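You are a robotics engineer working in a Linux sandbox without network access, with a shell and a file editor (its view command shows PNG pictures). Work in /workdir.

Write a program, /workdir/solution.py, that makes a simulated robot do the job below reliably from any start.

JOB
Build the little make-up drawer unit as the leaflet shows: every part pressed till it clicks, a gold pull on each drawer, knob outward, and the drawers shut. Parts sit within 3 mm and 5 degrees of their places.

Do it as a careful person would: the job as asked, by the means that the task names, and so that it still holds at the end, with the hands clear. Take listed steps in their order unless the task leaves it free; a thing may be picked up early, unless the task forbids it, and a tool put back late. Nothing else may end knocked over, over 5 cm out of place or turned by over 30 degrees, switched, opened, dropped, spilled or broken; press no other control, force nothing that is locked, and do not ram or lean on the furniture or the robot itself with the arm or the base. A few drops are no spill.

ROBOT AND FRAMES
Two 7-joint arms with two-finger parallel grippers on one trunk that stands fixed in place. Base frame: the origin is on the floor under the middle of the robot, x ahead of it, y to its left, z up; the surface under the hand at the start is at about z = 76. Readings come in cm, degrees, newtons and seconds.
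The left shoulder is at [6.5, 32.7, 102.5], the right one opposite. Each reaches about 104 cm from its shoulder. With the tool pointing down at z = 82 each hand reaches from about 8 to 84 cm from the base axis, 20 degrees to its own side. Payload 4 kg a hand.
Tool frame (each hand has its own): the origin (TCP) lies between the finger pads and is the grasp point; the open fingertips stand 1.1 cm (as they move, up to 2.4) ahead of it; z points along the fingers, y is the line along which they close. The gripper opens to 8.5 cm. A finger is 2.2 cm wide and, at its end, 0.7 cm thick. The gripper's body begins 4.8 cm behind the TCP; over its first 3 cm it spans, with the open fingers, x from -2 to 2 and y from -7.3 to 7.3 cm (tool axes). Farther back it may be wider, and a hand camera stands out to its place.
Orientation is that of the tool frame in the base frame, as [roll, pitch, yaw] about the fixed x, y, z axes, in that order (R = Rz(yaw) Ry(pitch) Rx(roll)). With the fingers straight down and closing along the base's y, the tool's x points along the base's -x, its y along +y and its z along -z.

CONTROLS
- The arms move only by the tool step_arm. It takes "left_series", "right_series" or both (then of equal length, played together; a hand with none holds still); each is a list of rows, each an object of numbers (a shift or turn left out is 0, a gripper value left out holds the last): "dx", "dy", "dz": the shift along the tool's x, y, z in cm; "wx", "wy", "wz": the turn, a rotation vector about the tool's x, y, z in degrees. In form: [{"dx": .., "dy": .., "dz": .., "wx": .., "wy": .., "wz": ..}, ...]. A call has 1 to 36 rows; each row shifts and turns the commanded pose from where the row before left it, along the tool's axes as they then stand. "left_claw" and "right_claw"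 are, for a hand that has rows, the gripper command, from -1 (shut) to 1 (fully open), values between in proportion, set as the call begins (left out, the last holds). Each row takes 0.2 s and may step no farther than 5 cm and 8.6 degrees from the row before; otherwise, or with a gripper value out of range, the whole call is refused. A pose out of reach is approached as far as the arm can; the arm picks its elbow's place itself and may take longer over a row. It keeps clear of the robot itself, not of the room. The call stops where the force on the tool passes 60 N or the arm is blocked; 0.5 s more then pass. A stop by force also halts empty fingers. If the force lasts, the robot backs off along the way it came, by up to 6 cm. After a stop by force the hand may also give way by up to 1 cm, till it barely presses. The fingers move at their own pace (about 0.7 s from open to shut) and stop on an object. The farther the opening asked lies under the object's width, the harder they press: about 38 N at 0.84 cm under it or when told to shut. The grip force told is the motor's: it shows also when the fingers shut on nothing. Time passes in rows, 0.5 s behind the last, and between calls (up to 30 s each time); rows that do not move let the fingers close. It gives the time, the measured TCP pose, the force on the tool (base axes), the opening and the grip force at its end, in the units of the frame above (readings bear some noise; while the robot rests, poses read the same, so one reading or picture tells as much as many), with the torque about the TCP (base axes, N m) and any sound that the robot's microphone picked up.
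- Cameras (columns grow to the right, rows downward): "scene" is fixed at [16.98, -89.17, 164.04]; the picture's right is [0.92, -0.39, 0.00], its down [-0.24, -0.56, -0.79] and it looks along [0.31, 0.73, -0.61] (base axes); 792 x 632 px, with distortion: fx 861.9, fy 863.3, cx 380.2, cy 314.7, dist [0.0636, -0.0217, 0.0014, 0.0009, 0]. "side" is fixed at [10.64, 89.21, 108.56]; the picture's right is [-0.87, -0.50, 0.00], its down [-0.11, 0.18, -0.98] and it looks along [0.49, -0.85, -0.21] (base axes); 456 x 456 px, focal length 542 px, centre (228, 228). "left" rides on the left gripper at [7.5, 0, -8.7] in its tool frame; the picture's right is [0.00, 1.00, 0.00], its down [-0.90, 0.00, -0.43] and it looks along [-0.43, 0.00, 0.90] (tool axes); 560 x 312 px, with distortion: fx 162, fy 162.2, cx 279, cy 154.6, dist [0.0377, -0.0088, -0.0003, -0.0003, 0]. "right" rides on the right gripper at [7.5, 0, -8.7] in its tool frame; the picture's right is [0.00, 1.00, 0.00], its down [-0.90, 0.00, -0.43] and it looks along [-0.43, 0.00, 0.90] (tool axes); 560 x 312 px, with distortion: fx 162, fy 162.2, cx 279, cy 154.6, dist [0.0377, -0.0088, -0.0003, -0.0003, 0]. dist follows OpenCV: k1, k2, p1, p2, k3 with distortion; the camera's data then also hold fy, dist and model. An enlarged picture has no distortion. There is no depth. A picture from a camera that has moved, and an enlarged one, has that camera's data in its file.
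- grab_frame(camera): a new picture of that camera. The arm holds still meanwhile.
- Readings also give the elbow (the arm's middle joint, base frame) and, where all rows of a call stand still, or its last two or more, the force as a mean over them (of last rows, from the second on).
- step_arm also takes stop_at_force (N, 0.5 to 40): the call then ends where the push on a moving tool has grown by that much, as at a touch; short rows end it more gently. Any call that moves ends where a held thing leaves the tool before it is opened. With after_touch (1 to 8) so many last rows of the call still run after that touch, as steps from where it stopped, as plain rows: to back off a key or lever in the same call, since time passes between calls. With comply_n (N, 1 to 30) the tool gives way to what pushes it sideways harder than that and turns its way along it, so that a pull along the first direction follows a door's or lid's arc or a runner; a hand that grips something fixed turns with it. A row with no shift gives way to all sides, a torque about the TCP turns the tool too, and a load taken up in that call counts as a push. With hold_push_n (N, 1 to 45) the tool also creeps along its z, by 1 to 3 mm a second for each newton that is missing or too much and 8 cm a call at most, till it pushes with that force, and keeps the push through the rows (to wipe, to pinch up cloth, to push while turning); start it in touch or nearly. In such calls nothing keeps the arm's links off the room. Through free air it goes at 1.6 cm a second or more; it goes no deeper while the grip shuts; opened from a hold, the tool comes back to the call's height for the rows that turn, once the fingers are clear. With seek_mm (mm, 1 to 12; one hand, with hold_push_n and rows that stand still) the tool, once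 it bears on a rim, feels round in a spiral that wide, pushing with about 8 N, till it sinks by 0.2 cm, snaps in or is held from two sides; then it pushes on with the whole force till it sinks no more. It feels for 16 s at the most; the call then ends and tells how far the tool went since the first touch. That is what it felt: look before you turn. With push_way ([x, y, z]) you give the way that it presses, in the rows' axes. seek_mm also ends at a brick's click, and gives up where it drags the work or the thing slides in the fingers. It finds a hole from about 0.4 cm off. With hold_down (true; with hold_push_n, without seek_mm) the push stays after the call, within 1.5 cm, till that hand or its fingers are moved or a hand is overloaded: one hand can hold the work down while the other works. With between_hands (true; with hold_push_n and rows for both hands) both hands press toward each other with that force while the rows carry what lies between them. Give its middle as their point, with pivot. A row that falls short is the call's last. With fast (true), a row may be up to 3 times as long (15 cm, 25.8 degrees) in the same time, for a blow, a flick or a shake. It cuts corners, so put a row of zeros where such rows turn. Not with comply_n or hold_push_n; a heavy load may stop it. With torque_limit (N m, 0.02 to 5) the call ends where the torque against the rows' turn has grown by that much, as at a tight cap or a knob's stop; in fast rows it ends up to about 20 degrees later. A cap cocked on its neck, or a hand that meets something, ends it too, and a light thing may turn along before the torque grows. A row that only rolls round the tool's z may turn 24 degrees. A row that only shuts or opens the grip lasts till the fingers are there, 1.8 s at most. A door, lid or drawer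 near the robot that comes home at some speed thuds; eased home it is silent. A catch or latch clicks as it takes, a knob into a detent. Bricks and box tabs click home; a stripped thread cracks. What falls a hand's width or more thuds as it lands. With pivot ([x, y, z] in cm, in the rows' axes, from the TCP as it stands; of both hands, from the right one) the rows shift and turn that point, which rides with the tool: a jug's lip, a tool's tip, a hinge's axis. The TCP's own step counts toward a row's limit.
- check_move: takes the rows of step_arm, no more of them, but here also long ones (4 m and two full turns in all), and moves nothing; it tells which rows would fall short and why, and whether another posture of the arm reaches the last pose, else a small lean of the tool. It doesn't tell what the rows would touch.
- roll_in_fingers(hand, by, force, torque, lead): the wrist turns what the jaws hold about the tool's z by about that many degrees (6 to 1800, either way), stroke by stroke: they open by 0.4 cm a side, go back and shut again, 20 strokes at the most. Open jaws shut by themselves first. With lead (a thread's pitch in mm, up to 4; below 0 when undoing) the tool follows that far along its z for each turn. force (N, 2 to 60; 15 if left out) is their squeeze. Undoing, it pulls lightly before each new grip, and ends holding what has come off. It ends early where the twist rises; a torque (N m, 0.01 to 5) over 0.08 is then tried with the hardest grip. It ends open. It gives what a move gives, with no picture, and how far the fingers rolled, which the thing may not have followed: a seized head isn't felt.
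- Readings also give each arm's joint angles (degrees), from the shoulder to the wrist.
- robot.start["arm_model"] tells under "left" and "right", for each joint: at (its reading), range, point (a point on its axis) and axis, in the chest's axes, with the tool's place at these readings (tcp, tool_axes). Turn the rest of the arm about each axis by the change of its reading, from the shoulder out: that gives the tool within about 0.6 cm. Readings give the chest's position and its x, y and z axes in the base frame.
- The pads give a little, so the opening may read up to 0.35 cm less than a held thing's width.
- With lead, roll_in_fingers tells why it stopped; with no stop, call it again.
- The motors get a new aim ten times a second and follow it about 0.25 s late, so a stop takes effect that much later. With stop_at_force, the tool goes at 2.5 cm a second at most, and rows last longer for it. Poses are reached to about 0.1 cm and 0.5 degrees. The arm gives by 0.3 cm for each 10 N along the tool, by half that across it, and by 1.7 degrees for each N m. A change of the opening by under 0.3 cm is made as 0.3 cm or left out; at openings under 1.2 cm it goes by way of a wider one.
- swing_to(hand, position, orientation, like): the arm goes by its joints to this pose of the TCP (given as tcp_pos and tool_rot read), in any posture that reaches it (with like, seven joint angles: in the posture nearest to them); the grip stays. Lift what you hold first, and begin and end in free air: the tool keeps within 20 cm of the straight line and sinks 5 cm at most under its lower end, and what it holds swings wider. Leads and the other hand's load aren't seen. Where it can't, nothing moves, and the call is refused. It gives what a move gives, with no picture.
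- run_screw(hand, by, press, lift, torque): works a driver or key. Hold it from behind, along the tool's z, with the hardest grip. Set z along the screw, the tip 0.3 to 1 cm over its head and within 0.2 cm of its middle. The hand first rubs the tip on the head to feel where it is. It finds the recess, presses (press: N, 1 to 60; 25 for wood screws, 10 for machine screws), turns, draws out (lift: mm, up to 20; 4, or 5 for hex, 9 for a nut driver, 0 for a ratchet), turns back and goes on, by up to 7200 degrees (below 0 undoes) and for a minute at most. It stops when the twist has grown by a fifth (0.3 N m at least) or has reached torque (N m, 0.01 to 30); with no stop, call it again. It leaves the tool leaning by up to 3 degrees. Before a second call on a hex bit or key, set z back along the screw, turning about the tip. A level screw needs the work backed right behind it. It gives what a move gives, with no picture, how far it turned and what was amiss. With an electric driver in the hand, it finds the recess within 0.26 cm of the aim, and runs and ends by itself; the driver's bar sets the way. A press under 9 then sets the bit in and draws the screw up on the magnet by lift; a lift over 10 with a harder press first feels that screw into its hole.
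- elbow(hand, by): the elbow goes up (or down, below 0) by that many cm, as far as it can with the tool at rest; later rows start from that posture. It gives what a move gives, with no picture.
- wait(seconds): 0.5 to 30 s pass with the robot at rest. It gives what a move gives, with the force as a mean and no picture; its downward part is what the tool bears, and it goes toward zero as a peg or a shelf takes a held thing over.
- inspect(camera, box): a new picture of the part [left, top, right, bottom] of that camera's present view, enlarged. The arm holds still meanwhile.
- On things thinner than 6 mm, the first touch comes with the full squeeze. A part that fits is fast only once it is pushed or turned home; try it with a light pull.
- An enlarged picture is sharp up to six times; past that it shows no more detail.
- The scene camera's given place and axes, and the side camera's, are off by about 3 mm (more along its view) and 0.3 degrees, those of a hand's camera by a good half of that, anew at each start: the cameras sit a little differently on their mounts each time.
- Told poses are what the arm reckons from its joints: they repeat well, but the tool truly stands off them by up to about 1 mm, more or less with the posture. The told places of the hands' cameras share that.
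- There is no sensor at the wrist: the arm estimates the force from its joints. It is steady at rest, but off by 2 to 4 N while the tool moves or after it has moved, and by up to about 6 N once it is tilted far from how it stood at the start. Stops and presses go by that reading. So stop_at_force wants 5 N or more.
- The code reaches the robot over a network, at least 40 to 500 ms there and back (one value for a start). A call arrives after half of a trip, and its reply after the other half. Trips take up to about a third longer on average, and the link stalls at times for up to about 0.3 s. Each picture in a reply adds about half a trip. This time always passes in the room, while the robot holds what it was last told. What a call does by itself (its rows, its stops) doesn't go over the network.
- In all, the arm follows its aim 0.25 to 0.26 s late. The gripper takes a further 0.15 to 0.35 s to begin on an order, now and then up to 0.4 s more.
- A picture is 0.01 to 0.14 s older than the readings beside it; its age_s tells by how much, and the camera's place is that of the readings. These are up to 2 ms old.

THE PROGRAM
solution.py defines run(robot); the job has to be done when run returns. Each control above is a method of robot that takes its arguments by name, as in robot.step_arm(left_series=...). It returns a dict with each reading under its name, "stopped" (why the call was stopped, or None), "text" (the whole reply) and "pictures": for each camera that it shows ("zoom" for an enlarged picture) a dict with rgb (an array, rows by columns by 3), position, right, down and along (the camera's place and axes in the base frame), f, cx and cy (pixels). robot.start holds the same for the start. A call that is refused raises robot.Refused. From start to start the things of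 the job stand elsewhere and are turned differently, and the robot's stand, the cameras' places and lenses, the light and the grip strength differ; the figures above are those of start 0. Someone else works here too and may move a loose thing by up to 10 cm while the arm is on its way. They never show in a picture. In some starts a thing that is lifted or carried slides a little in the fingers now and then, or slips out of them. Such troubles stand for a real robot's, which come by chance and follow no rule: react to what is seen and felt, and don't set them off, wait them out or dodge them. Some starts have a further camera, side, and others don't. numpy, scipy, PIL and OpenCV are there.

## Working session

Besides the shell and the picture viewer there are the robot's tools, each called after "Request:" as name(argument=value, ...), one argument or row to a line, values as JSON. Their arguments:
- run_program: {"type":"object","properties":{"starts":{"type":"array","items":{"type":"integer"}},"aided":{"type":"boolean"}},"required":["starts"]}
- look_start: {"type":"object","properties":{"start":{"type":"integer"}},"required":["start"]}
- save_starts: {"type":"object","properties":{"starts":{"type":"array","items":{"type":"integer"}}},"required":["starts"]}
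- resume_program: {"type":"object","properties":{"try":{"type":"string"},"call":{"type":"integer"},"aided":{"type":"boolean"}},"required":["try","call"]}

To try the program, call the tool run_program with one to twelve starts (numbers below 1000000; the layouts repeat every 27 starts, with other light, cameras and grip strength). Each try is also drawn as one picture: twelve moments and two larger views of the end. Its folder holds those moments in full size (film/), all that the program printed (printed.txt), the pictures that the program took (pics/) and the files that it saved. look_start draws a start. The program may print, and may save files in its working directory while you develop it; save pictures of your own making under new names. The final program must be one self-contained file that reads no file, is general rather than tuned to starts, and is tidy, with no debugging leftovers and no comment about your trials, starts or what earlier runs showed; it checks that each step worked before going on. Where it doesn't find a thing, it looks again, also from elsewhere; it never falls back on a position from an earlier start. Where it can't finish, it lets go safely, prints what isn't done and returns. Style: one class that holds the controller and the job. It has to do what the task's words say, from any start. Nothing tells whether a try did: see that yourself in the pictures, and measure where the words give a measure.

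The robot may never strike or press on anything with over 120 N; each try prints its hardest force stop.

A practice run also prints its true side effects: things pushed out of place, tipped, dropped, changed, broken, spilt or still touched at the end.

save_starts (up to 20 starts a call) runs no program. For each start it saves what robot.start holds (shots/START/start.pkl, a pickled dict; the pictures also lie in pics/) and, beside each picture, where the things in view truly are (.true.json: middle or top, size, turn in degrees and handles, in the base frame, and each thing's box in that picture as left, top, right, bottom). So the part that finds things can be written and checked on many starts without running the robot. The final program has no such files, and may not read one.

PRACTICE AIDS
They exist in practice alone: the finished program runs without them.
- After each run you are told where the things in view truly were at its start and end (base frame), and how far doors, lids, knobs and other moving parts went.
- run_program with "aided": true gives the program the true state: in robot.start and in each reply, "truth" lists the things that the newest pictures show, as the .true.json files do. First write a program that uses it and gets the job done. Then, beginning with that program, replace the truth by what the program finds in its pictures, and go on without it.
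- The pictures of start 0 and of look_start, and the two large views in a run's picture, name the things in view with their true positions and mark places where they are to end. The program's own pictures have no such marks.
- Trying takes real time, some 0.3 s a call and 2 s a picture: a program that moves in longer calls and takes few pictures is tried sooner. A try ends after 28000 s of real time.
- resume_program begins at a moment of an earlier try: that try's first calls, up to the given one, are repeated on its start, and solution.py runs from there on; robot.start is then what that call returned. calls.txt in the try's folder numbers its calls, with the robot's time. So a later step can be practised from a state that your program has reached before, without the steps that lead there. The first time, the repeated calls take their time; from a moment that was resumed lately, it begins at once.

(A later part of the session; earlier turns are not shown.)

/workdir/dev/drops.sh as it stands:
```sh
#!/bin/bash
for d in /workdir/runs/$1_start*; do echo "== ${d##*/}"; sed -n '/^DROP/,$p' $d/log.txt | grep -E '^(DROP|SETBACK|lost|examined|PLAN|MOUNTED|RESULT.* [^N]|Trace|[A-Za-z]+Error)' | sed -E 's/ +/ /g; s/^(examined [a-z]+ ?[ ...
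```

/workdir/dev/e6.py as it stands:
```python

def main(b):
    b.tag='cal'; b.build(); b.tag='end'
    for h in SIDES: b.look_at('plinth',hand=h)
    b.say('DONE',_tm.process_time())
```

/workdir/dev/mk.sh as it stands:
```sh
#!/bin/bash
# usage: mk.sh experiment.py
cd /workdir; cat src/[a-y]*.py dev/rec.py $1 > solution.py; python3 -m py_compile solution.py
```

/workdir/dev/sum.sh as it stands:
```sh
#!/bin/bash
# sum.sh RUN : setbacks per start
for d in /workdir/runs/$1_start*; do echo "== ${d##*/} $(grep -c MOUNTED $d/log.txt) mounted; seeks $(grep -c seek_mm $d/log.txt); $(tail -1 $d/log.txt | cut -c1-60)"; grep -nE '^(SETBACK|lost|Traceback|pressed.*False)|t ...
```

Request:
run_program(
  starts=[37,40,74,35],
  aided=true,
)

```text
start 37: the program ran to its end; ended at 382 s after 246 calls; force stops 0; side effects: none; picture: runs/037_start37/film.png
truly, at the start (base frame, cm): pink drawer middle [53.4, 18.9, 78.4], turned -169.0 degrees; pink drawer middle [67.9, 15.5, 78.4], turned -90.0 degrees; pink drawer middle [69.8, 37.0, 78.4], turned -16.0 degrees; ribbed side panel middle [67.7, -32.4, 83.0], turned -90.0 degrees; ribbed side panel middle [67.7, -37.9, 83.0], turned -90.0 degrees; plain back panel middle [69.3, -21.5, 83.0], turned -90.0 degrees; cream top tray middle [56.1, -21.5, 79.5], turned -90.0 degrees; divider middle [55.3, -35.5, 78.6], turned -90.0 degrees; gold drawer pull middle [51.6, 34.4, 77.7], turned -7.0 degrees; gold drawer pull middle [60.1, 30.0, 77.7], turned -21.0 degrees; gold drawer pull middle [57.1, 5.4, 77.7], turned 137.0 degrees; drawer kit board middle [61.5, -2.0, 77.2], turned -90.0 degrees; cream plinth middle [67.6, -2.0, 77.7], turned -90.0 degrees; drawer kit leaflet middle [84.3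, -2.0, 89.3], turned -90.0 degrees
truly, at the end (base frame, cm): pink drawer middle [53.4, 18.9, 78.4], turned -169.0 degrees; pink drawer middle [67.9, 15.5, 78.4], turned -90.0 degrees; pink drawer middle [69.8, 37.0, 78.4], turned -16.0 degrees; ribbed side panel middle [66.8, 4.0, 83.6], turned -89.0 degrees; ribbed side panel middle [67.0, -7.5, 83.6], turned -89.0 degrees; plain back panel middle [72.1, -1.7, 83.6], turned 91.0 degrees; cream top tray middle [56.1, -21.5, 79.5], turned -90.0 degrees; divider middle [55.3, -35.5, 78.6], turned -90.0 degrees; gold drawer pull middle [51.6, 34.4, 77.7], turned -7.0 degrees; gold drawer pull middle [60.1, 30.0, 77.7], turned -21.0 degrees; gold drawer pull middle [57.1, 5.4, 77.7], turned 137.0 degrees; drawer kit leaflet middle [85.1, -2.0, 89.3], turned -88.0 degrees; cream plinth middle [67.5, -1.8, 77.7], turned -89.0 degrees; drawer kit board middle [61.5, -2.0, 77.2], turned -90.0 degrees; slim lipstick cap middle [98.6, -4.3, 82.8], turned 170.0 degrees; lipstick cap middle [98.7, -1.9, 81.6], turned 172.0 degrees

start 40: the program ran to its end; ended at 478 s after 248 calls; force stops 0; side effects: none; picture: runs/037_start40/film.png
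truly, at the start (base frame, cm): pink drawer middle [47.3, 11.5, 78.4], turned 89.0 degrees; pink drawer middle [62.9, 15.5, 78.4], turned -90.0 degrees; pink drawer middle [60.8, 33.7, 78.4], turned -154.0 degrees; ribbed side panel middle [62.7, -32.4, 83.0], turned -90.0 degrees; ribbed side panel middle [62.7, -37.9, 83.0], turned -90.0 degrees; plain back panel middle [64.3, -21.5, 83.0], turned -90.0 degrees; cream top tray middle [50.1, -20.4, 79.5], turned -146.0 degrees; divider middle [50.3, -35.5, 78.6], turned -90.0 degrees; gold drawer pull middle [49.9, 35.2, 77.7], turned -90.0 degrees; gold drawer pull middle [43.0, -0.9, 77.2], turned 168.0 degrees; gold drawer pull middle [45.5, 24.9, 77.7], turned -26.0 degrees; drawer kit board middle [56.5, -2.0, 77.2], turned -90.0 degrees; cream plinth middle [62.6, -2.0, 77.7], turned -90.0 degrees; drawer kit leaflet middle [79.3, -2.0, 89.3], turned -90.0 degrees
truly, at the end (base frame, cm): pink drawer middle [47.3, 11.5, 78.4], turned 89.0 degrees; pink drawer middle [62.9, 15.5, 78.4], turned -90.0 degrees; pink drawer middle [60.8, 33.7, 78.4], turned -154.0 degrees; ribbed side panel middle [61.7, 4.0, 83.6], turned -89.0 degrees; ribbed side panel middle [61.9, -7.5, 83.6], turned -89.0 degrees; plain back panel middle [67.0, -1.7, 83.6], turned -89.0 degrees; cream top tray middle [50.1, -20.4, 79.5], turned -146.0 degrees; divider middle [50.3, -35.5, 78.6], turned -90.0 degrees; gold drawer pull middle [49.9, 35.2, 77.7], turned -90.0 degrees; gold drawer pull middle [43.0, -0.9, 77.2], turned 169.0 degrees; gold drawer pull middle [45.5, 24.9, 77.7], turned -26.0 degrees; drawer kit leaflet middle [79.3, -2.0, 89.3], turned -90.0 degrees; cream plinth middle [62.4, -1.8, 77.7], turned -89.0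 degrees; drawer kit board middle [56.5, -2.0, 77.2], turned -90.0 degrees; eye pencil middle [91.9, -11.8, 83.5], turned -89.0 degrees; slim lipstick cap middle [93.6, -4.3, 82.8], turned 170.0 degrees

start 74: the program ran to its end; ended at 515 s after 320 calls; force stops 0; side effects: none; picture: runs/037_start74/film.png
truly, at the start (base frame, cm): pink drawer middle [58.5, 10.6, 78.4], turned -15.0 degrees; pink drawer middle [72.9, 15.5, 78.4], turned -90.0 degrees; pink drawer middle [72.9, 30.0, 78.4], turned -90.0 degrees; ribbed side panel middle [72.7, -32.4, 83.0], turned -90.0 degrees; ribbed side panel middle [72.7, -37.9, 83.0], turned -90.0 degrees; plain back panel middle [74.3, -21.5, 83.0], turned -90.0 degrees; cream top tray middle [61.1, -21.5, 79.5], turned -90.0 degrees; divider middle [60.3, -35.5, 78.6], turned -90.0 degrees; gold drawer pull middle [54.5, 32.0, 77.7], turned 49.0 degrees; gold drawer pull middle [65.2, 35.2, 77.7], turned -52.0 degrees; gold drawer pull middle [61.6, 25.2, 77.7], turned -114.0 degrees; drawer kit board middle [66.5, -2.0, 77.2], turned -90.0 degrees; cream plinth middle [72.6, -2.0, 77.7], turned -90.0 degrees
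truly, at the end (base frame, cm): pink drawer middle [60.6, 5.7, 78.4], turned 0.0 degrees; pink drawer middle [72.9, 15.5, 78.4], turned -90.0 degrees; pink drawer middle [72.9, 30.0, 78.4], turned -90.0 degrees; ribbed side panel middle [71.8, 3.9, 83.6], turned -89.0 degrees; ribbed side panel middle [71.9, -7.6, 83.6], turned -89.0 degrees; plain back panel middle [80.6, -16.5, 81.4], turned -90.0 degrees; cream top tray middle [60.5, -21.5, 79.5], turned -90.0 degrees; divider middle [60.3, -35.5, 78.6], turned -90.0 degrees; gold drawer pull middle [54.5, 32.0, 77.7], turned 49.0 degrees; gold drawer pull middle [65.2, 35.2, 77.7], turned -52.0 degrees; gold drawer pull middle [61.6, 25.2, 77.7], turned -114.0 degrees
EXC

start 35: the program ran to its end; ended at 537 s after 322 calls; force stops 0; side effects: none; picture: runs/037_start35/film.png
truly, at the start (base frame, cm): pink drawer middle [47.1, -0.3, 78.4], turned -108.0 degrees; pink drawer middle [61.0, 19.1, 78.4], turned -95.0 degrees; pink drawer middle [62.5, 33.3, 78.4], turned -56.0 degrees; ribbed side panel middle [62.7, -32.4, 83.0], turned -90.0 degrees; ribbed side panel middle [62.7, -37.9, 83.0], turned -90.0 degrees; plain back panel middle [64.3, -21.5, 83.0], turned -90.0 degrees; cream top tray middle [51.1, -21.5, 79.5], turned -90.0 degrees; divider middle [50.3, -35.5, 78.6], turned -90.0 degrees; gold drawer pull middle [46.8, 19.7, 77.7], turned -147.0 degrees; gold drawer pull middle [52.5, 30.2, 77.7], turned -177.0 degrees; gold drawer pull middle [46.4, 24.6, 77.7], turned 166.0 degrees; drawer kit board middle [56.5, -2.0, 77.2], turned -90.0 degrees; cream plinth middle [62.6, -2.0, 77.7], turned -90.0 degrees; drawer kit leaflet middle [79.3, -2.0, 89.3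], turned -90.0 degrees
truly, at the end (base frame, cm): pink drawer middle [50.5, -2.3, 78.4], turned 0.0 degrees; pink drawer middle [61.0, 19.1, 78.4], turned -95.0 degrees; pink drawer middle [62.5, 33.3, 78.4], turned -56.0 degrees; ribbed side panel middle [61.8, 3.9, 83.6], turned -90.0 degrees; ribbed side panel middle [61.9, -7.6, 83.6], turned -89.0 degrees; plain back panel middle [71.0, -17.5, 81.6], turned -90.0 degrees; cream top tray middle [50.6, -23.4, 79.5], turned -90.0 degrees; divider middle [50.3, -35.5, 78.6], turned -90.0 degrees; gold drawer pull middle [46.8, 19.7, 77.7], turned -147.0 degrees; gold drawer pull middle [52.5, 30.2, 77.7], turned -177.0 degrees; gold drawer pull middle [46.4, 24.6, 77.7], turned 166.0 degrees
EXC
```

```bash
cd /workdir; bash dev/drops.sh 037; tail -12 runs/037_start74/log.txt | cut -c1-200
```

```text
== 037_start35
DROP back 1 [ 67 -17 81 0 -16 3]|SETBACK induced slip|examined back [ 67.1 -17 76 0 40 0] 0.83|PLAN tray right 0.0|PLAN drawer 3 right 0.0|SETBACK the back cannot be taken|examined drawer 3 [50 -0 76 -0 -0 89] 0.77|PLAN tray left 0.21|PLAN drawer 3 left 0.02|SETBACK the drawer is not where it was|examined drawer 3 [49 -7 76 -0 -0 89.3 ] 0.85|PLAN tray right 0.5|PLAN drawer 3 right 0.06|SETBACK the back cannot be taken|Traceback (most recent call last):|SystemError: too many|
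== 037_start37
DROP back 1 [ 72 -20 81. 0 -15. 1]|SETBACK induced slip|examined back [ 72 -20 76 -0 40 0] 0.80|PLAN back right 8.49|PLAN back left 2.12|MOUNTED back|
== 037_start40
DROP back 1 [ 68 -20 80 0 -16 3]|SETBACK induced slip|examined back [ 68 -19 76 3 -61 5] 0.80|PLAN back left 5.63|PLAN back right 2.86|MOUNTED back|
== 037_start74
DROP back 1 [ 76 -17 81 -0 -11. -1. ]|SETBACK induced slip|examined back [ 76.4 -16 76 -0 43 0] 0.85|PLAN tray right 0.0|PLAN drawer 3 right 0.24|SETBACK the drawer slipped out of the fingers|examined drawer 3 [58 10 76 -0 0 75.5 ] 0.75|PLAN tray right 0.5|PLAN drawer 3 right 0.25|SETBACK the back cannot be taken|examined drawer 3 [60 5 76 -0 -0 89] 0.81|PLAN tray right 0.5|PLAN drawer 3 right 0.1|SETBACK the back cannot be taken|Traceback (most recent call last):|SystemError: too many|
         ~~~~^^^
  File "solution.py", line 1844, in main
    b.say('RESULT',b.carry_out(step,False))
                   ~~~~~~~~~~~^^^^^^^^^^^^
  File "solution.py", line 1750, in carry_out
    self.survey()
    ~~~~~~~~~~~^^
  File "solution.py", line 1841, in survey
    if cnt[0]>3: raise SystemError('too many')
                 ^^^^^^^^^^^^^^^^^^^^^^^^^^^^^
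SystemError: too many
```

```bash
cd /workdir && bash dev/mk.sh dev/e6.py
```

```text
(no output)
```

Request:
run_program(
  starts=[135,136,137,138,139,140,141,142,143,144],
  aided=true,
)

```text
start 135: the program ran to its end; ended at 1008 s after 657 calls; force stops 0; side effects: none; picture: runs/038_start135/film.png
truly, at the start (base frame, cm): pink drawer middle [55.1, 25.5, 78.4], turned -90.0 degrees; pink drawer middle [67.9, 25.5, 78.4], turned -90.0 degrees; pink drawer middle [64.8, 41.0, 78.4], turned 30.0 degrees; ribbed side panel middle [67.7, -22.4, 83.0], turned -90.0 degrees; ribbed side panel middle [67.7, -27.9, 83.0], turned -90.0 degrees; plain back panel middle [69.3, -11.5, 83.0], turned -90.0 degrees; cream top tray middle [56.1, -11.5, 79.5], turned -90.0 degrees; divider middle [55.3, -25.5, 78.6], turned -90.0 degrees; gold drawer pull middle [50.3, 40.0, 77.7], turned 37.0 degrees; gold drawer pull middle [58.6, 14.6, 77.7], turned -105.0 degrees; gold drawer pull middle [54.5, 39.0, 77.7], turned 76.0 degrees; drawer kit board middle [61.5, 8.0, 77.2], turned -90.0 degrees; cream plinth middle [67.6, 8.0, 77.7], turned -90.0 degrees; drawer kit leaflet middle [84.3, 8.0, 89.3], turned -90.0 degrees
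truly, at the end (base frame, cm): pink drawer middle [67.5, 8.3, 83.5], turned -89.0 degrees; pink drawer middle [67.5, 8.2, 80.0], turned -89.0 degrees; pink drawer middle [67.5, 8.3, 87.0], turned -89.0 degrees; ribbed side panel middle [67.2, 14.0, 83.6], turned -89.0 degrees; ribbed side panel middle [67.4, 2.5, 83.6], turned -89.0 degrees; plain back panel middle [72.5, 8.3, 83.6], turned -89.0 degrees; cream top tray middle [67.9, 8.3, 91.3], turned -89.0 degrees; divider middle [67.9, 8.3, 91.8], turned -89.0 degrees; gold drawer pull middle [62.4, 8.2, 87.7], turned -89.0 degrees; gold drawer pull middle [62.3, 8.1, 80.7], turned -89.0 degrees; gold drawer pull middle [62.4, 8.2, 84.2], turned -89.0 degrees

start 136: the program ran to its end; ended at 832 s after 618 calls; force stops 0; side effects: none; picture: runs/038_start136/film.png
truly, at the start (base frame, cm): pink drawer middle [53.0, 8.9, 78.4], turned -3.0 degrees; pink drawer middle [67.9, 20.5, 78.4], turned -90.0 degrees; pink drawer middle [69.2, 39.3, 78.4], turned -89.0 degrees; ribbed side panel middle [67.7, -27.4, 83.0], turned -90.0 degrees; ribbed side panel middle [67.7, -32.9, 83.0], turned -90.0 degrees; plain back panel middle [69.3, -16.5, 83.0], turned -90.0 degrees; cream top tray middle [57.1, -15.7, 79.5], turned 74.0 degrees; divider middle [55.3, -30.5, 78.6], turned -90.0 degrees; gold drawer pull middle [58.2, 37.9, 77.7], turned 61.0 degrees; gold drawer pull middle [51.8, 34.5, 77.7], turned -136.0 degrees; gold drawer pull middle [48.2, 19.8, 77.4], turned -127.0 degrees; drawer kit board middle [61.5, 3.0, 77.2], turned -90.0 degrees; cream plinth middle [67.6, 3.0, 77.7], turned -90.0 degrees
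truly, at the end (base frame, cm): pink drawer middle [67.3, 3.4, 80.0], turned -89.0 degrees; pink drawer middle [67.3, 3.2, 83.5], turned -88.0 degrees; pink drawer middle [67.3, 3.4, 87.0], turned -89.0 degrees; ribbed side panel middle [67.0, 9.1, 83.6], turned -89.0 degrees; ribbed side panel middle [67.2, -2.4, 83.6], turned -88.0 degrees; plain back panel middle [72.2, 3.4, 83.6], turned -89.0 degrees; cream top tray middle [67.7, 3.3, 91.3], turned -89.0 degrees; divider middle [67.7, 3.3, 91.8], turned -89.0 degrees; gold drawer pull middle [62.1, 3.1, 84.2], turned -89.0 degrees; gold drawer pull middle [62.1, 3.3, 87.7], turned -89.0 degrees; gold drawer pull middle [62.1, 3.3, 80.7], turned -89.0 degrees

start 137: the program ran to its end; ended at 870 s after 639 calls; force stops 0; side effects: none; picture: runs/038_start137/film.png
truly, at the start (base frame, cm): pink drawer middle [60.1, 10.5, 78.4], turned -90.0 degrees; pink drawer middle [72.9, 10.5, 78.4], turned -90.0 degrees; pink drawer middle [69.4, 28.0, 78.4], turned -118.0 degrees; ribbed side panel middle [72.7, -37.4, 83.0], turned -90.0 degrees; ribbed side panel middle [72.7, -42.9, 83.0], turned -90.0 degrees; plain back panel middle [74.3, -26.5, 83.0], turned -90.0 degrees; cream top tray middle [61.1, -26.5, 79.5], turned -90.0 degrees; divider middle [60.3, -40.5, 78.6], turned -90.0 degrees; gold drawer pull middle [55.2, 31.1, 77.7], turned 12.0 degrees; gold drawer pull middle [63.8, -2.2, 77.7], turned 68.0 degrees; gold drawer pull middle [57.3, -1.7, 77.7], turned 136.0 degrees
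truly, at the end (base frame, cm): pink drawer middle [72.2, -6.7, 80.0], turned -88.0 degrees; pink drawer middle [72.2, -6.8, 83.5], turned -88.0 degrees; pink drawer middle [72.2, -6.6, 87.0], turned -88.0 degrees; ribbed side panel middle [71.9, -1.0, 83.6], turned -88.0 degrees; ribbed side panel middle [72.2, -12.5, 83.6], turned -88.0 degrees; plain back panel middle [77.2, -6.6, 83.6], turned -88.0 degrees; cream top tray middle [72.6, -6.7, 91.3], turned -88.0 degrees; divider middle [72.6, -6.7, 91.8], turned -88.0 degrees; gold drawer pull middle [67.1, -6.8, 87.7], turned -89.0 degrees; gold drawer pull middle [67.0, -6.9, 80.7], turned -88.0 degrees; gold drawer pull middle [67.1, -6.9, 84.2], turned -89.0 degrees

start 138: the program ran to its end; ended at 958 s after 609 calls; force stops 0; side effects: none; picture: runs/038_start138/film.png
truly, at the start (base frame, cm): pink drawer middle [59.4, 15.1, 78.4], turned 21.0 degrees; pink drawer middle [72.9, 10.5, 78.4], turned -90.0 degrees; pink drawer middle [73.4, 33.3, 78.4], turned -67.0 degrees; ribbed side panel middle [72.7, -37.3, 83.0], turned -90.0 degrees; ribbed side panel middle [72.7, -42.8, 83.0], turned -90.0 degrees; plain back panel middle [74.3, -26.5, 83.0], turned -90.0 degrees; cream top tray middle [62.8, -25.5, 79.5], turned 163.0 degrees; divider middle [60.3, -40.5, 78.6], turned -90.0 degrees; gold drawer pull middle [62.7, 30.7, 77.7], turned -113.0 degrees; gold drawer pull middle [64.5, 3.2, 77.7], turned 48.0 degrees; gold drawer pull middle [53.4, -2.1, 77.4], turned -131.0 degrees; drawer kit board middle [66.5, -7.0, 77.2], turned -90.0 degrees
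truly, at the end (base frame, cm): pink drawer middle [72.4, -6.8, 87.0], turned -89.0 degrees; pink drawer middle [72.5, -6.8, 83.5], turned -89.0 degrees; pink drawer middle [72.4, -6.8, 80.0], turned -89.0 degrees; ribbed side panel middle [72.1, -1.1, 83.6], turned -89.0 degrees; ribbed side panel middle [72.4, -12.6, 83.6], turned -88.0 degrees; plain back panel middle [77.4, -6.7, 83.6], turned -89.0 degrees; cream top tray middle [72.8, -6.8, 91.3], turned -89.0 degrees; divider middle [72.8, -6.8, 91.8], turned -89.0 degrees; gold drawer pull middle [67.3, -6.9, 84.2], turned -89.0 degrees; gold drawer pull middle [67.3, -6.9, 87.7], turned -89.0 degrees; gold drawer pull middle [67.3, -6.9, 80.7], turned -89.0 degrees

start 139: the program ran to its end; ended at 763 s after 578 calls; force stops 0; side effects: none; picture: runs/038_start139/film.png
truly, at the start (base frame, cm): pink drawer middle [48.9, 5.8, 78.4], turned -20.0 degrees; pink drawer middle [62.9, 15.5, 78.4], turned -90.0 degrees; pink drawer middle [61.1, 37.0, 78.4], turned -55.0 degrees; ribbed side panel middle [62.7, -32.3, 83.0], turned -90.0 degrees; ribbed side panel middle [62.7, -37.8, 83.0], turned -90.0 degrees; plain back panel middle [64.3, -21.5, 83.0], turned -90.0 degrees; cream top tray middle [48.6, -19.5, 79.5], turned -73.0 degrees; divider middle [50.3, -35.5, 78.6], turned -90.0 degrees; gold drawer pull middle [45.6, 34.5, 77.7], turned 28.0 degrees; gold drawer pull middle [47.4, 26.9, 77.7], turned -14.0 degrees; gold drawer pull middle [64.3, 25.4, 77.7], turned -88.0 degrees; drawer kit board middle [56.5, -2.0, 77.2], turned -90.0 degrees; cream plinth middle [62.6, -2.0, 77.7], turned -90.0 degrees; drawer kit leaflet middle [79.3, -2.0, 89.3], turned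 -90.0 degrees
truly, at the end (base frame, cm): pink drawer middle [62.1, -1.5, 80.0], turned -89.0 degrees; pink drawer middle [62.1, -1.5, 83.5], turned -89.0 degrees; pink drawer middle [62.1, -1.5, 87.0], turned -89.0 degrees; ribbed side panel middle [61.8, 4.3, 83.6], turned -88.0 degrees; ribbed side panel middle [62.1, -7.2, 83.6], turned -88.0 degrees; plain back panel middle [67.1, -1.3, 83.6], turned -89.0 degrees; cream top tray middle [62.5, -1.5, 91.3], turned -88.0 degrees; divider middle [62.5, -1.5, 91.8], turned -88.0 degrees; gold drawer pull middle [57.0, -1.6, 87.7], turned -89.0 degrees; gold drawer pull middle [57.0, -1.6, 84.2], turned -89.0 degrees; gold drawer pull middle [56.9, -1.6, 80.7], turned -89.0 degrees

start 140: the program ran to its end; ended at 879 s after 612 calls; force stops 0; side effects: none; picture: runs/038_start140/film.png
truly, at the start (base frame, cm): pink drawer middle [56.6, 6.3, 78.4], turned 83.0 degrees; pink drawer middle [70.4, 13.9, 78.4], turned 11.0 degrees; pink drawer middle [69.8, 36.2, 78.4], turned 114.0 degrees; ribbed side panel middle [72.7, -32.3, 83.0], turned -90.0 degrees; ribbed side panel middle [72.7, -37.8, 83.0], turned -90.0 degrees; plain back panel middle [74.3, -21.5, 83.0], turned -90.0 degrees; cream top tray middle [60.9, -18.0, 79.5], turned 81.0 degrees; divider middle [60.3, -35.5, 78.6], turned -90.0 degrees; gold drawer pull middle [55.0, 30.2, 77.7], turned 104.0 degrees; gold drawer pull middle [61.2, 15.7, 77.7], turned -15.0 degrees; gold drawer pull middle [52.7, 37.1, 77.2], turned 103.0 degrees; drawer kit board middle [66.5, -2.0, 77.2], turned -90.0 degrees
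truly, at the end (base frame, cm): pink drawer middle [72.3, -1.5, 80.0], turned -89.0 degrees; pink drawer middle [72.3, -1.6, 83.5], turned -89.0 degrees; pink drawer middle [72.3, -1.6, 87.0], turned -89.0 degrees; ribbed side panel middle [72.0, 4.2, 83.6], turned -89.0 degrees; ribbed side panel middle [72.2, -7.2, 83.6], turned -89.0 degrees; plain back panel middle [77.2, -1.4, 83.6], turned -89.0 degrees; cream top tray middle [72.7, -1.5, 91.3], turned -89.0 degrees; divider middle [72.7, -1.5, 91.8], turned -89.0 degrees; gold drawer pull middle [67.1, -1.6, 84.2], turned -89.0 degrees; gold drawer pull middle [67.1, -1.6, 80.7], turned -89.0 degrees; gold drawer pull middle [67.1, -1.7, 87.7], turned -89.0 degrees

start 141: the program ran to its end; ended at 978 s after 702 calls; force stops 0; side effects: none; picture: runs/038_start141/film.png
truly, at the start (base frame, cm): pink drawer middle [49.2, 24.1, 78.4], turned -2.0 degrees; pink drawer middle [62.9, 15.5, 78.4], turned -90.0 degrees; pink drawer middle [62.7, 37.1, 78.4], turned 13.0 degrees; ribbed side panel middle [62.7, -32.3, 83.0], turned -90.0 degrees; ribbed side panel middle [62.7, -37.8, 83.0], turned -90.0 degrees; plain back panel middle [64.3, -21.5, 83.0], turned -90.0 degrees; cream top tray middle [53.6, -21.6, 79.5], turned -108.0 degrees; divider middle [50.3, -35.5, 78.6], turned -90.0 degrees; gold drawer pull middle [52.2, 5.4, 77.7], turned -45.0 degrees; gold drawer pull middle [61.2, 27.6, 77.7], turned -77.0 degrees; gold drawer pull middle [52.3, 0.7, 77.7], turned 64.0 degrees; drawer kit board middle [56.5, -2.0, 77.2], turned -90.0 degrees; cream plinth middle [62.6, -2.0, 77.7], turned -90.0 degrees; drawer kit leaflet middle [79.3, -2.0, 89.3], turned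 -90.0 degrees; eye pencil middle [91.9, -11.8, 83.5], turned -89.0 degrees
truly, at the end (base frame, cm): pink drawer middle [62.3, -1.9, 83.5], turned -89.0 degrees; pink drawer middle [62.3, -1.8, 80.0], turned -89.0 degrees; pink drawer middle [62.3, -1.9, 87.0], turned -89.0 degrees; ribbed side panel middle [62.0, 3.9, 83.6], turned -89.0 degrees; ribbed side panel middle [62.3, -7.6, 83.6], turned -88.0 degrees; plain back panel middle [67.3, -1.7, 83.6], turned -89.0 degrees; cream top tray middle [62.7, -1.8, 91.3], turned -89.0 degrees; divider middle [62.7, -1.8, 91.8], turned -89.0 degrees; gold drawer pull middle [57.2, -2.0, 87.7], turned -89.0 degrees; gold drawer pull middle [57.2, -2.0, 84.2], turned -89.0 degrees; gold drawer pull middle [57.1, -2.0, 80.7], turned -88.0 degrees

start 142: the program ran to its end; ended at 933 s after 594 calls; force stops 0; side effects: none; picture: runs/038_start142/film.png
truly, at the start (base frame, cm): pink drawer middle [47.8, 14.0, 78.4], turned -5.0 degrees; pink drawer middle [62.9, 15.5, 78.4], turned -90.0 degrees; pink drawer middle [62.6, 34.8, 78.4], turned 63.0 degrees; ribbed side panel middle [62.7, -32.4, 83.0], turned -90.0 degrees; ribbed side panel middle [62.7, -37.9, 83.0], turned -90.0 degrees; plain back panel middle [64.3, -21.5, 83.0], turned -90.0 degrees; cream top tray middle [54.4, -21.1, 79.5], turned 167.0 degrees; divider middle [50.3, -35.5, 78.6], turned -90.0 degrees; gold drawer pull middle [44.6, 37.4, 77.7], turned 28.0 degrees; gold drawer pull middle [45.8, 29.6, 77.7], turned -28.0 degrees; gold drawer pull middle [49.6, 25.0, 77.7], turned 16.0 degrees; drawer kit board middle [56.5, -2.0, 77.2], turned -90.0 degrees; cream plinth middle [62.6, -2.0, 77.7],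 turned -90.0 degrees; drawer kit leaflet middle [79.3, -2.0, 89.3], turned -90.0 degrees
truly, at the end (base frame, cm): pink drawer middle [62.4, -2.1, 80.0], turned -89.0 degrees; pink drawer middle [62.5, -2.2, 83.5], turned -89.0 degrees; pink drawer middle [62.5, -2.1, 87.0], turned -89.0 degrees; ribbed side panel middle [62.2, 3.6, 83.6], turned -89.0 degrees; ribbed side panel middle [62.3, -7.9, 83.6], turned -89.0 degrees; plain back panel middle [67.4, -2.1, 83.6], turned -89.0 degrees; cream top tray middle [62.9, -2.1, 91.3], turned -89.0 degrees; divider middle [62.9, -2.1, 91.8], turned -89.0 degrees; gold drawer pull middle [57.3, -2.2, 87.7], turned -90.0 degrees; gold drawer pull middle [57.3, -2.3, 84.2], turned -89.0 degrees; gold drawer pull middle [57.3, -2.1, 80.7], turned -90.0 degrees

start 143: the program ran to its end; ended at 1054 s after 746 calls; force stops 0; side effects: none; picture: runs/038_start143/film.png
truly, at the start (base frame, cm): pink drawer middle [47.1, -0.3, 78.4], turned -108.0 degrees; pink drawer middle [61.0, 19.1, 78.4], turned -95.0 degrees; pink drawer middle [62.5, 33.3, 78.4], turned -55.0 degrees; ribbed side panel middle [62.7, -32.3, 83.0], turned -90.0 degrees; ribbed side panel middle [62.7, -37.8, 83.0], turned -90.0 degrees; plain back panel middle [64.3, -21.5, 83.0], turned -90.0 degrees; cream top tray middle [51.1, -21.5, 79.5], turned -90.0 degrees; divider middle [50.3, -35.5, 78.6], turned -90.0 degrees; gold drawer pull middle [46.8, 19.7, 77.7], turned -147.0 degrees; gold drawer pull middle [52.5, 30.2, 77.7], turned -177.0 degrees; gold drawer pull middle [46.3, 24.6, 77.7], turned 166.0 degrees; drawer kit board middle [56.5, -2.0, 77.2], turned -90.0 degrees; cream plinth middle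 [62.6, -2.0, 77.7], turned -90.0 degrees
truly, at the end (base frame, cm): pink drawer middle [62.6, -1.7, 80.0], turned -89.0 degrees; pink drawer middle [62.6, -1.7, 83.5], turned -89.0 degrees; pink drawer middle [62.6, -1.6, 87.0], turned -89.0 degrees; ribbed side panel middle [62.4, 4.1, 83.6], turned -89.0 degrees; ribbed side panel middle [62.5, -7.4, 83.6], turned -89.0 degrees; plain back panel middle [67.6, -1.6, 83.6], turned -89.0 degrees; cream top tray middle [63.0, -1.6, 91.3], turned -89.0 degrees; divider middle [63.0, -1.6, 91.8], turned -89.0 degrees; gold drawer pull middle [57.5, -1.7, 80.7], turned -89.0 degrees; gold drawer pull middle [57.5, -1.8, 84.2], turned -89.0 degrees; gold drawer pull middle [57.5, -1.7, 87.7], turned -90.0 degrees

start 144: the program ran to its end; ended at 836 s after 578 calls; force stops 0; side effects: none; picture: runs/038_start144/film.png
truly, at the start (base frame, cm): pink drawer middle [56.8, 17.6, 78.4], turned -96.0 degrees; pink drawer middle [72.9, 10.5, 78.4], turned -90.0 degrees; pink drawer middle [75.0, 26.6, 78.4], turned -123.0 degrees; ribbed side panel middle [72.7, -37.4, 83.0], turned -90.0 degrees; ribbed side panel middle [72.7, -42.9, 83.0], turned -90.0 degrees; plain back panel middle [74.3, -26.5, 83.0], turned -90.0 degrees; cream top tray middle [59.7, -27.8, 79.5], turned 18.0 degrees; divider middle [60.3, -40.5, 78.6], turned -90.0 degrees; gold drawer pull middle [59.6, 32.1, 77.7], turned 88.0 degrees; gold drawer pull middle [54.2, 27.0, 77.7], turned 153.0 degrees; gold drawer pull middle [55.4, -0.2, 77.7], turned -32.0 degrees; drawer kit board middle [66.5, -7.0, 77.2], turned -90.0 degrees; cream plinth middle [72.6, -7.0, 77.7], turned -90.0 degrees
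truly, at the end (base frame, cm): pink drawer middle [72.3, -6.9, 83.5], turned -89.0 degrees; pink drawer middle [72.3, -6.9, 80.0], turned -89.0 degrees; pink drawer middle [72.3, -6.8, 87.0], turned -89.0 degrees; ribbed side panel middle [72.0, -1.0, 83.6], turned -89.0 degrees; ribbed side panel middle [72.3, -12.5, 83.6], turned -89.0 degrees; plain back panel middle [77.3, -6.7, 83.6], turned -89.0 degrees; cream top tray middle [72.7, -6.8, 91.3], turned -89.0 degrees; divider middle [72.7, -6.8, 91.8], turned -89.0 degrees; gold drawer pull middle [67.2, -6.9, 87.7], turned -89.0 degrees; gold drawer pull middle [67.2, -7.0, 84.2], turned -89.0 degrees; gold drawer pull middle [67.2, -7.0, 80.7], turned -89.0 degrees
```

```bash
cd /workdir; bash dev/sum.sh 038; grep -h '^gaps' runs/038_start136/log.txt | cut -c1-200
```

```text
== 038_start135 8 mounted; seeks 1; DONE 71.39
259:SETBACK the drawer is not where it was
== 038_start136 8 mounted; seeks 3; DONE 72.4
511:SETBACK the pull is not where it was
== 038_start137 8 mounted; seeks 0; DONE 65.27
679:pressed [-2.7 -1.7 10.1] False
706:  #478 r t=779.0 n=5  stopped in row 5 (right hand): the held thing left the tool; the commanded pose is n
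707:SETBACK the divider slipped out of the fingers
== 038_start138 8 mounted; seeks 1; DONE 68.08
== 038_start139 8 mounted; seeks 0; DONE 51.87
== 038_start140 8 mounted; seeks 1; DONE 63.9
== 038_start141 8 mounted; seeks 0; DONE 79.48
256:  #185 l t=335.7 n=28  stopped in row 6 (left hand): the held thing left the tool; the commanded pose is n
257:SETBACK the pull slipped out of the fingers
588:  #405 l t=689.7 n=36  stopped in row 13 (left hand): the held thing left the tool; the commanded pose is 
589:SETBACK the drawer slipped out of the fingers
705:  #486 r t=834.5 n=22  stopped in row 6 (right hand): the held thing left the tool; the commanded pose is 
706:SETBACK the tray slipped out of the fingers
== 038_start142 8 mounted; seeks 0; DONE 56.95
== 038_start143 8 mounted; seeks 3; DONE 91.91
380:  #263 l t=441.1 n=3  stopped in row 3 (left hand): the held thing left the tool; the commanded pose is no
381:SETBACK the pull slipped out of the fingers
441:pressed [-3.3 -1.8 22.5] False
450:pressed [-3.7 -3.9 27.9] False
455:SETBACK a pull does not click that way up
481:SETBACK the pull is not where it was
753:SETBACK the tray is not where it was
== 038_start144 8 mounted; seeks 2; DONE 56.7
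gaps drawer 3 [(np.float32(0.6761779), np.float64(-0.005734991190450955)), (np.float32(0.6923077), np.float64(0.044967676613140384))]
gaps drawer 2 [(np.float32(0.6527404), np.float64(0.01770474733892513)), (np.float32(0.7501555), np.float64(0.004805915393276905))]
gaps drawer 1 [(np.float32(0.7611818), np.float64(-0.005919528842909472)), (np.float32(0.65908664), np.float64(0.04011820558207546))]
gaps drawer 1 [(np.float32(0.7444733), np.float64(-0.037722718270075006)), (np.float32(0.6746259), np.float64(0.08740299160483289))]
gaps drawer 2 [(np.float32(0.468538), np.float64(-0.047986257570372004)), (np.float32(0.77976686), np.float64(-0.0024829847919392023))]
gaps drawer 3 [(np.float32(0.70572025), np.float64(-0.03192677847980008)), (np.float32(0.5294667), np.float64(0.04139166281311191))]
```

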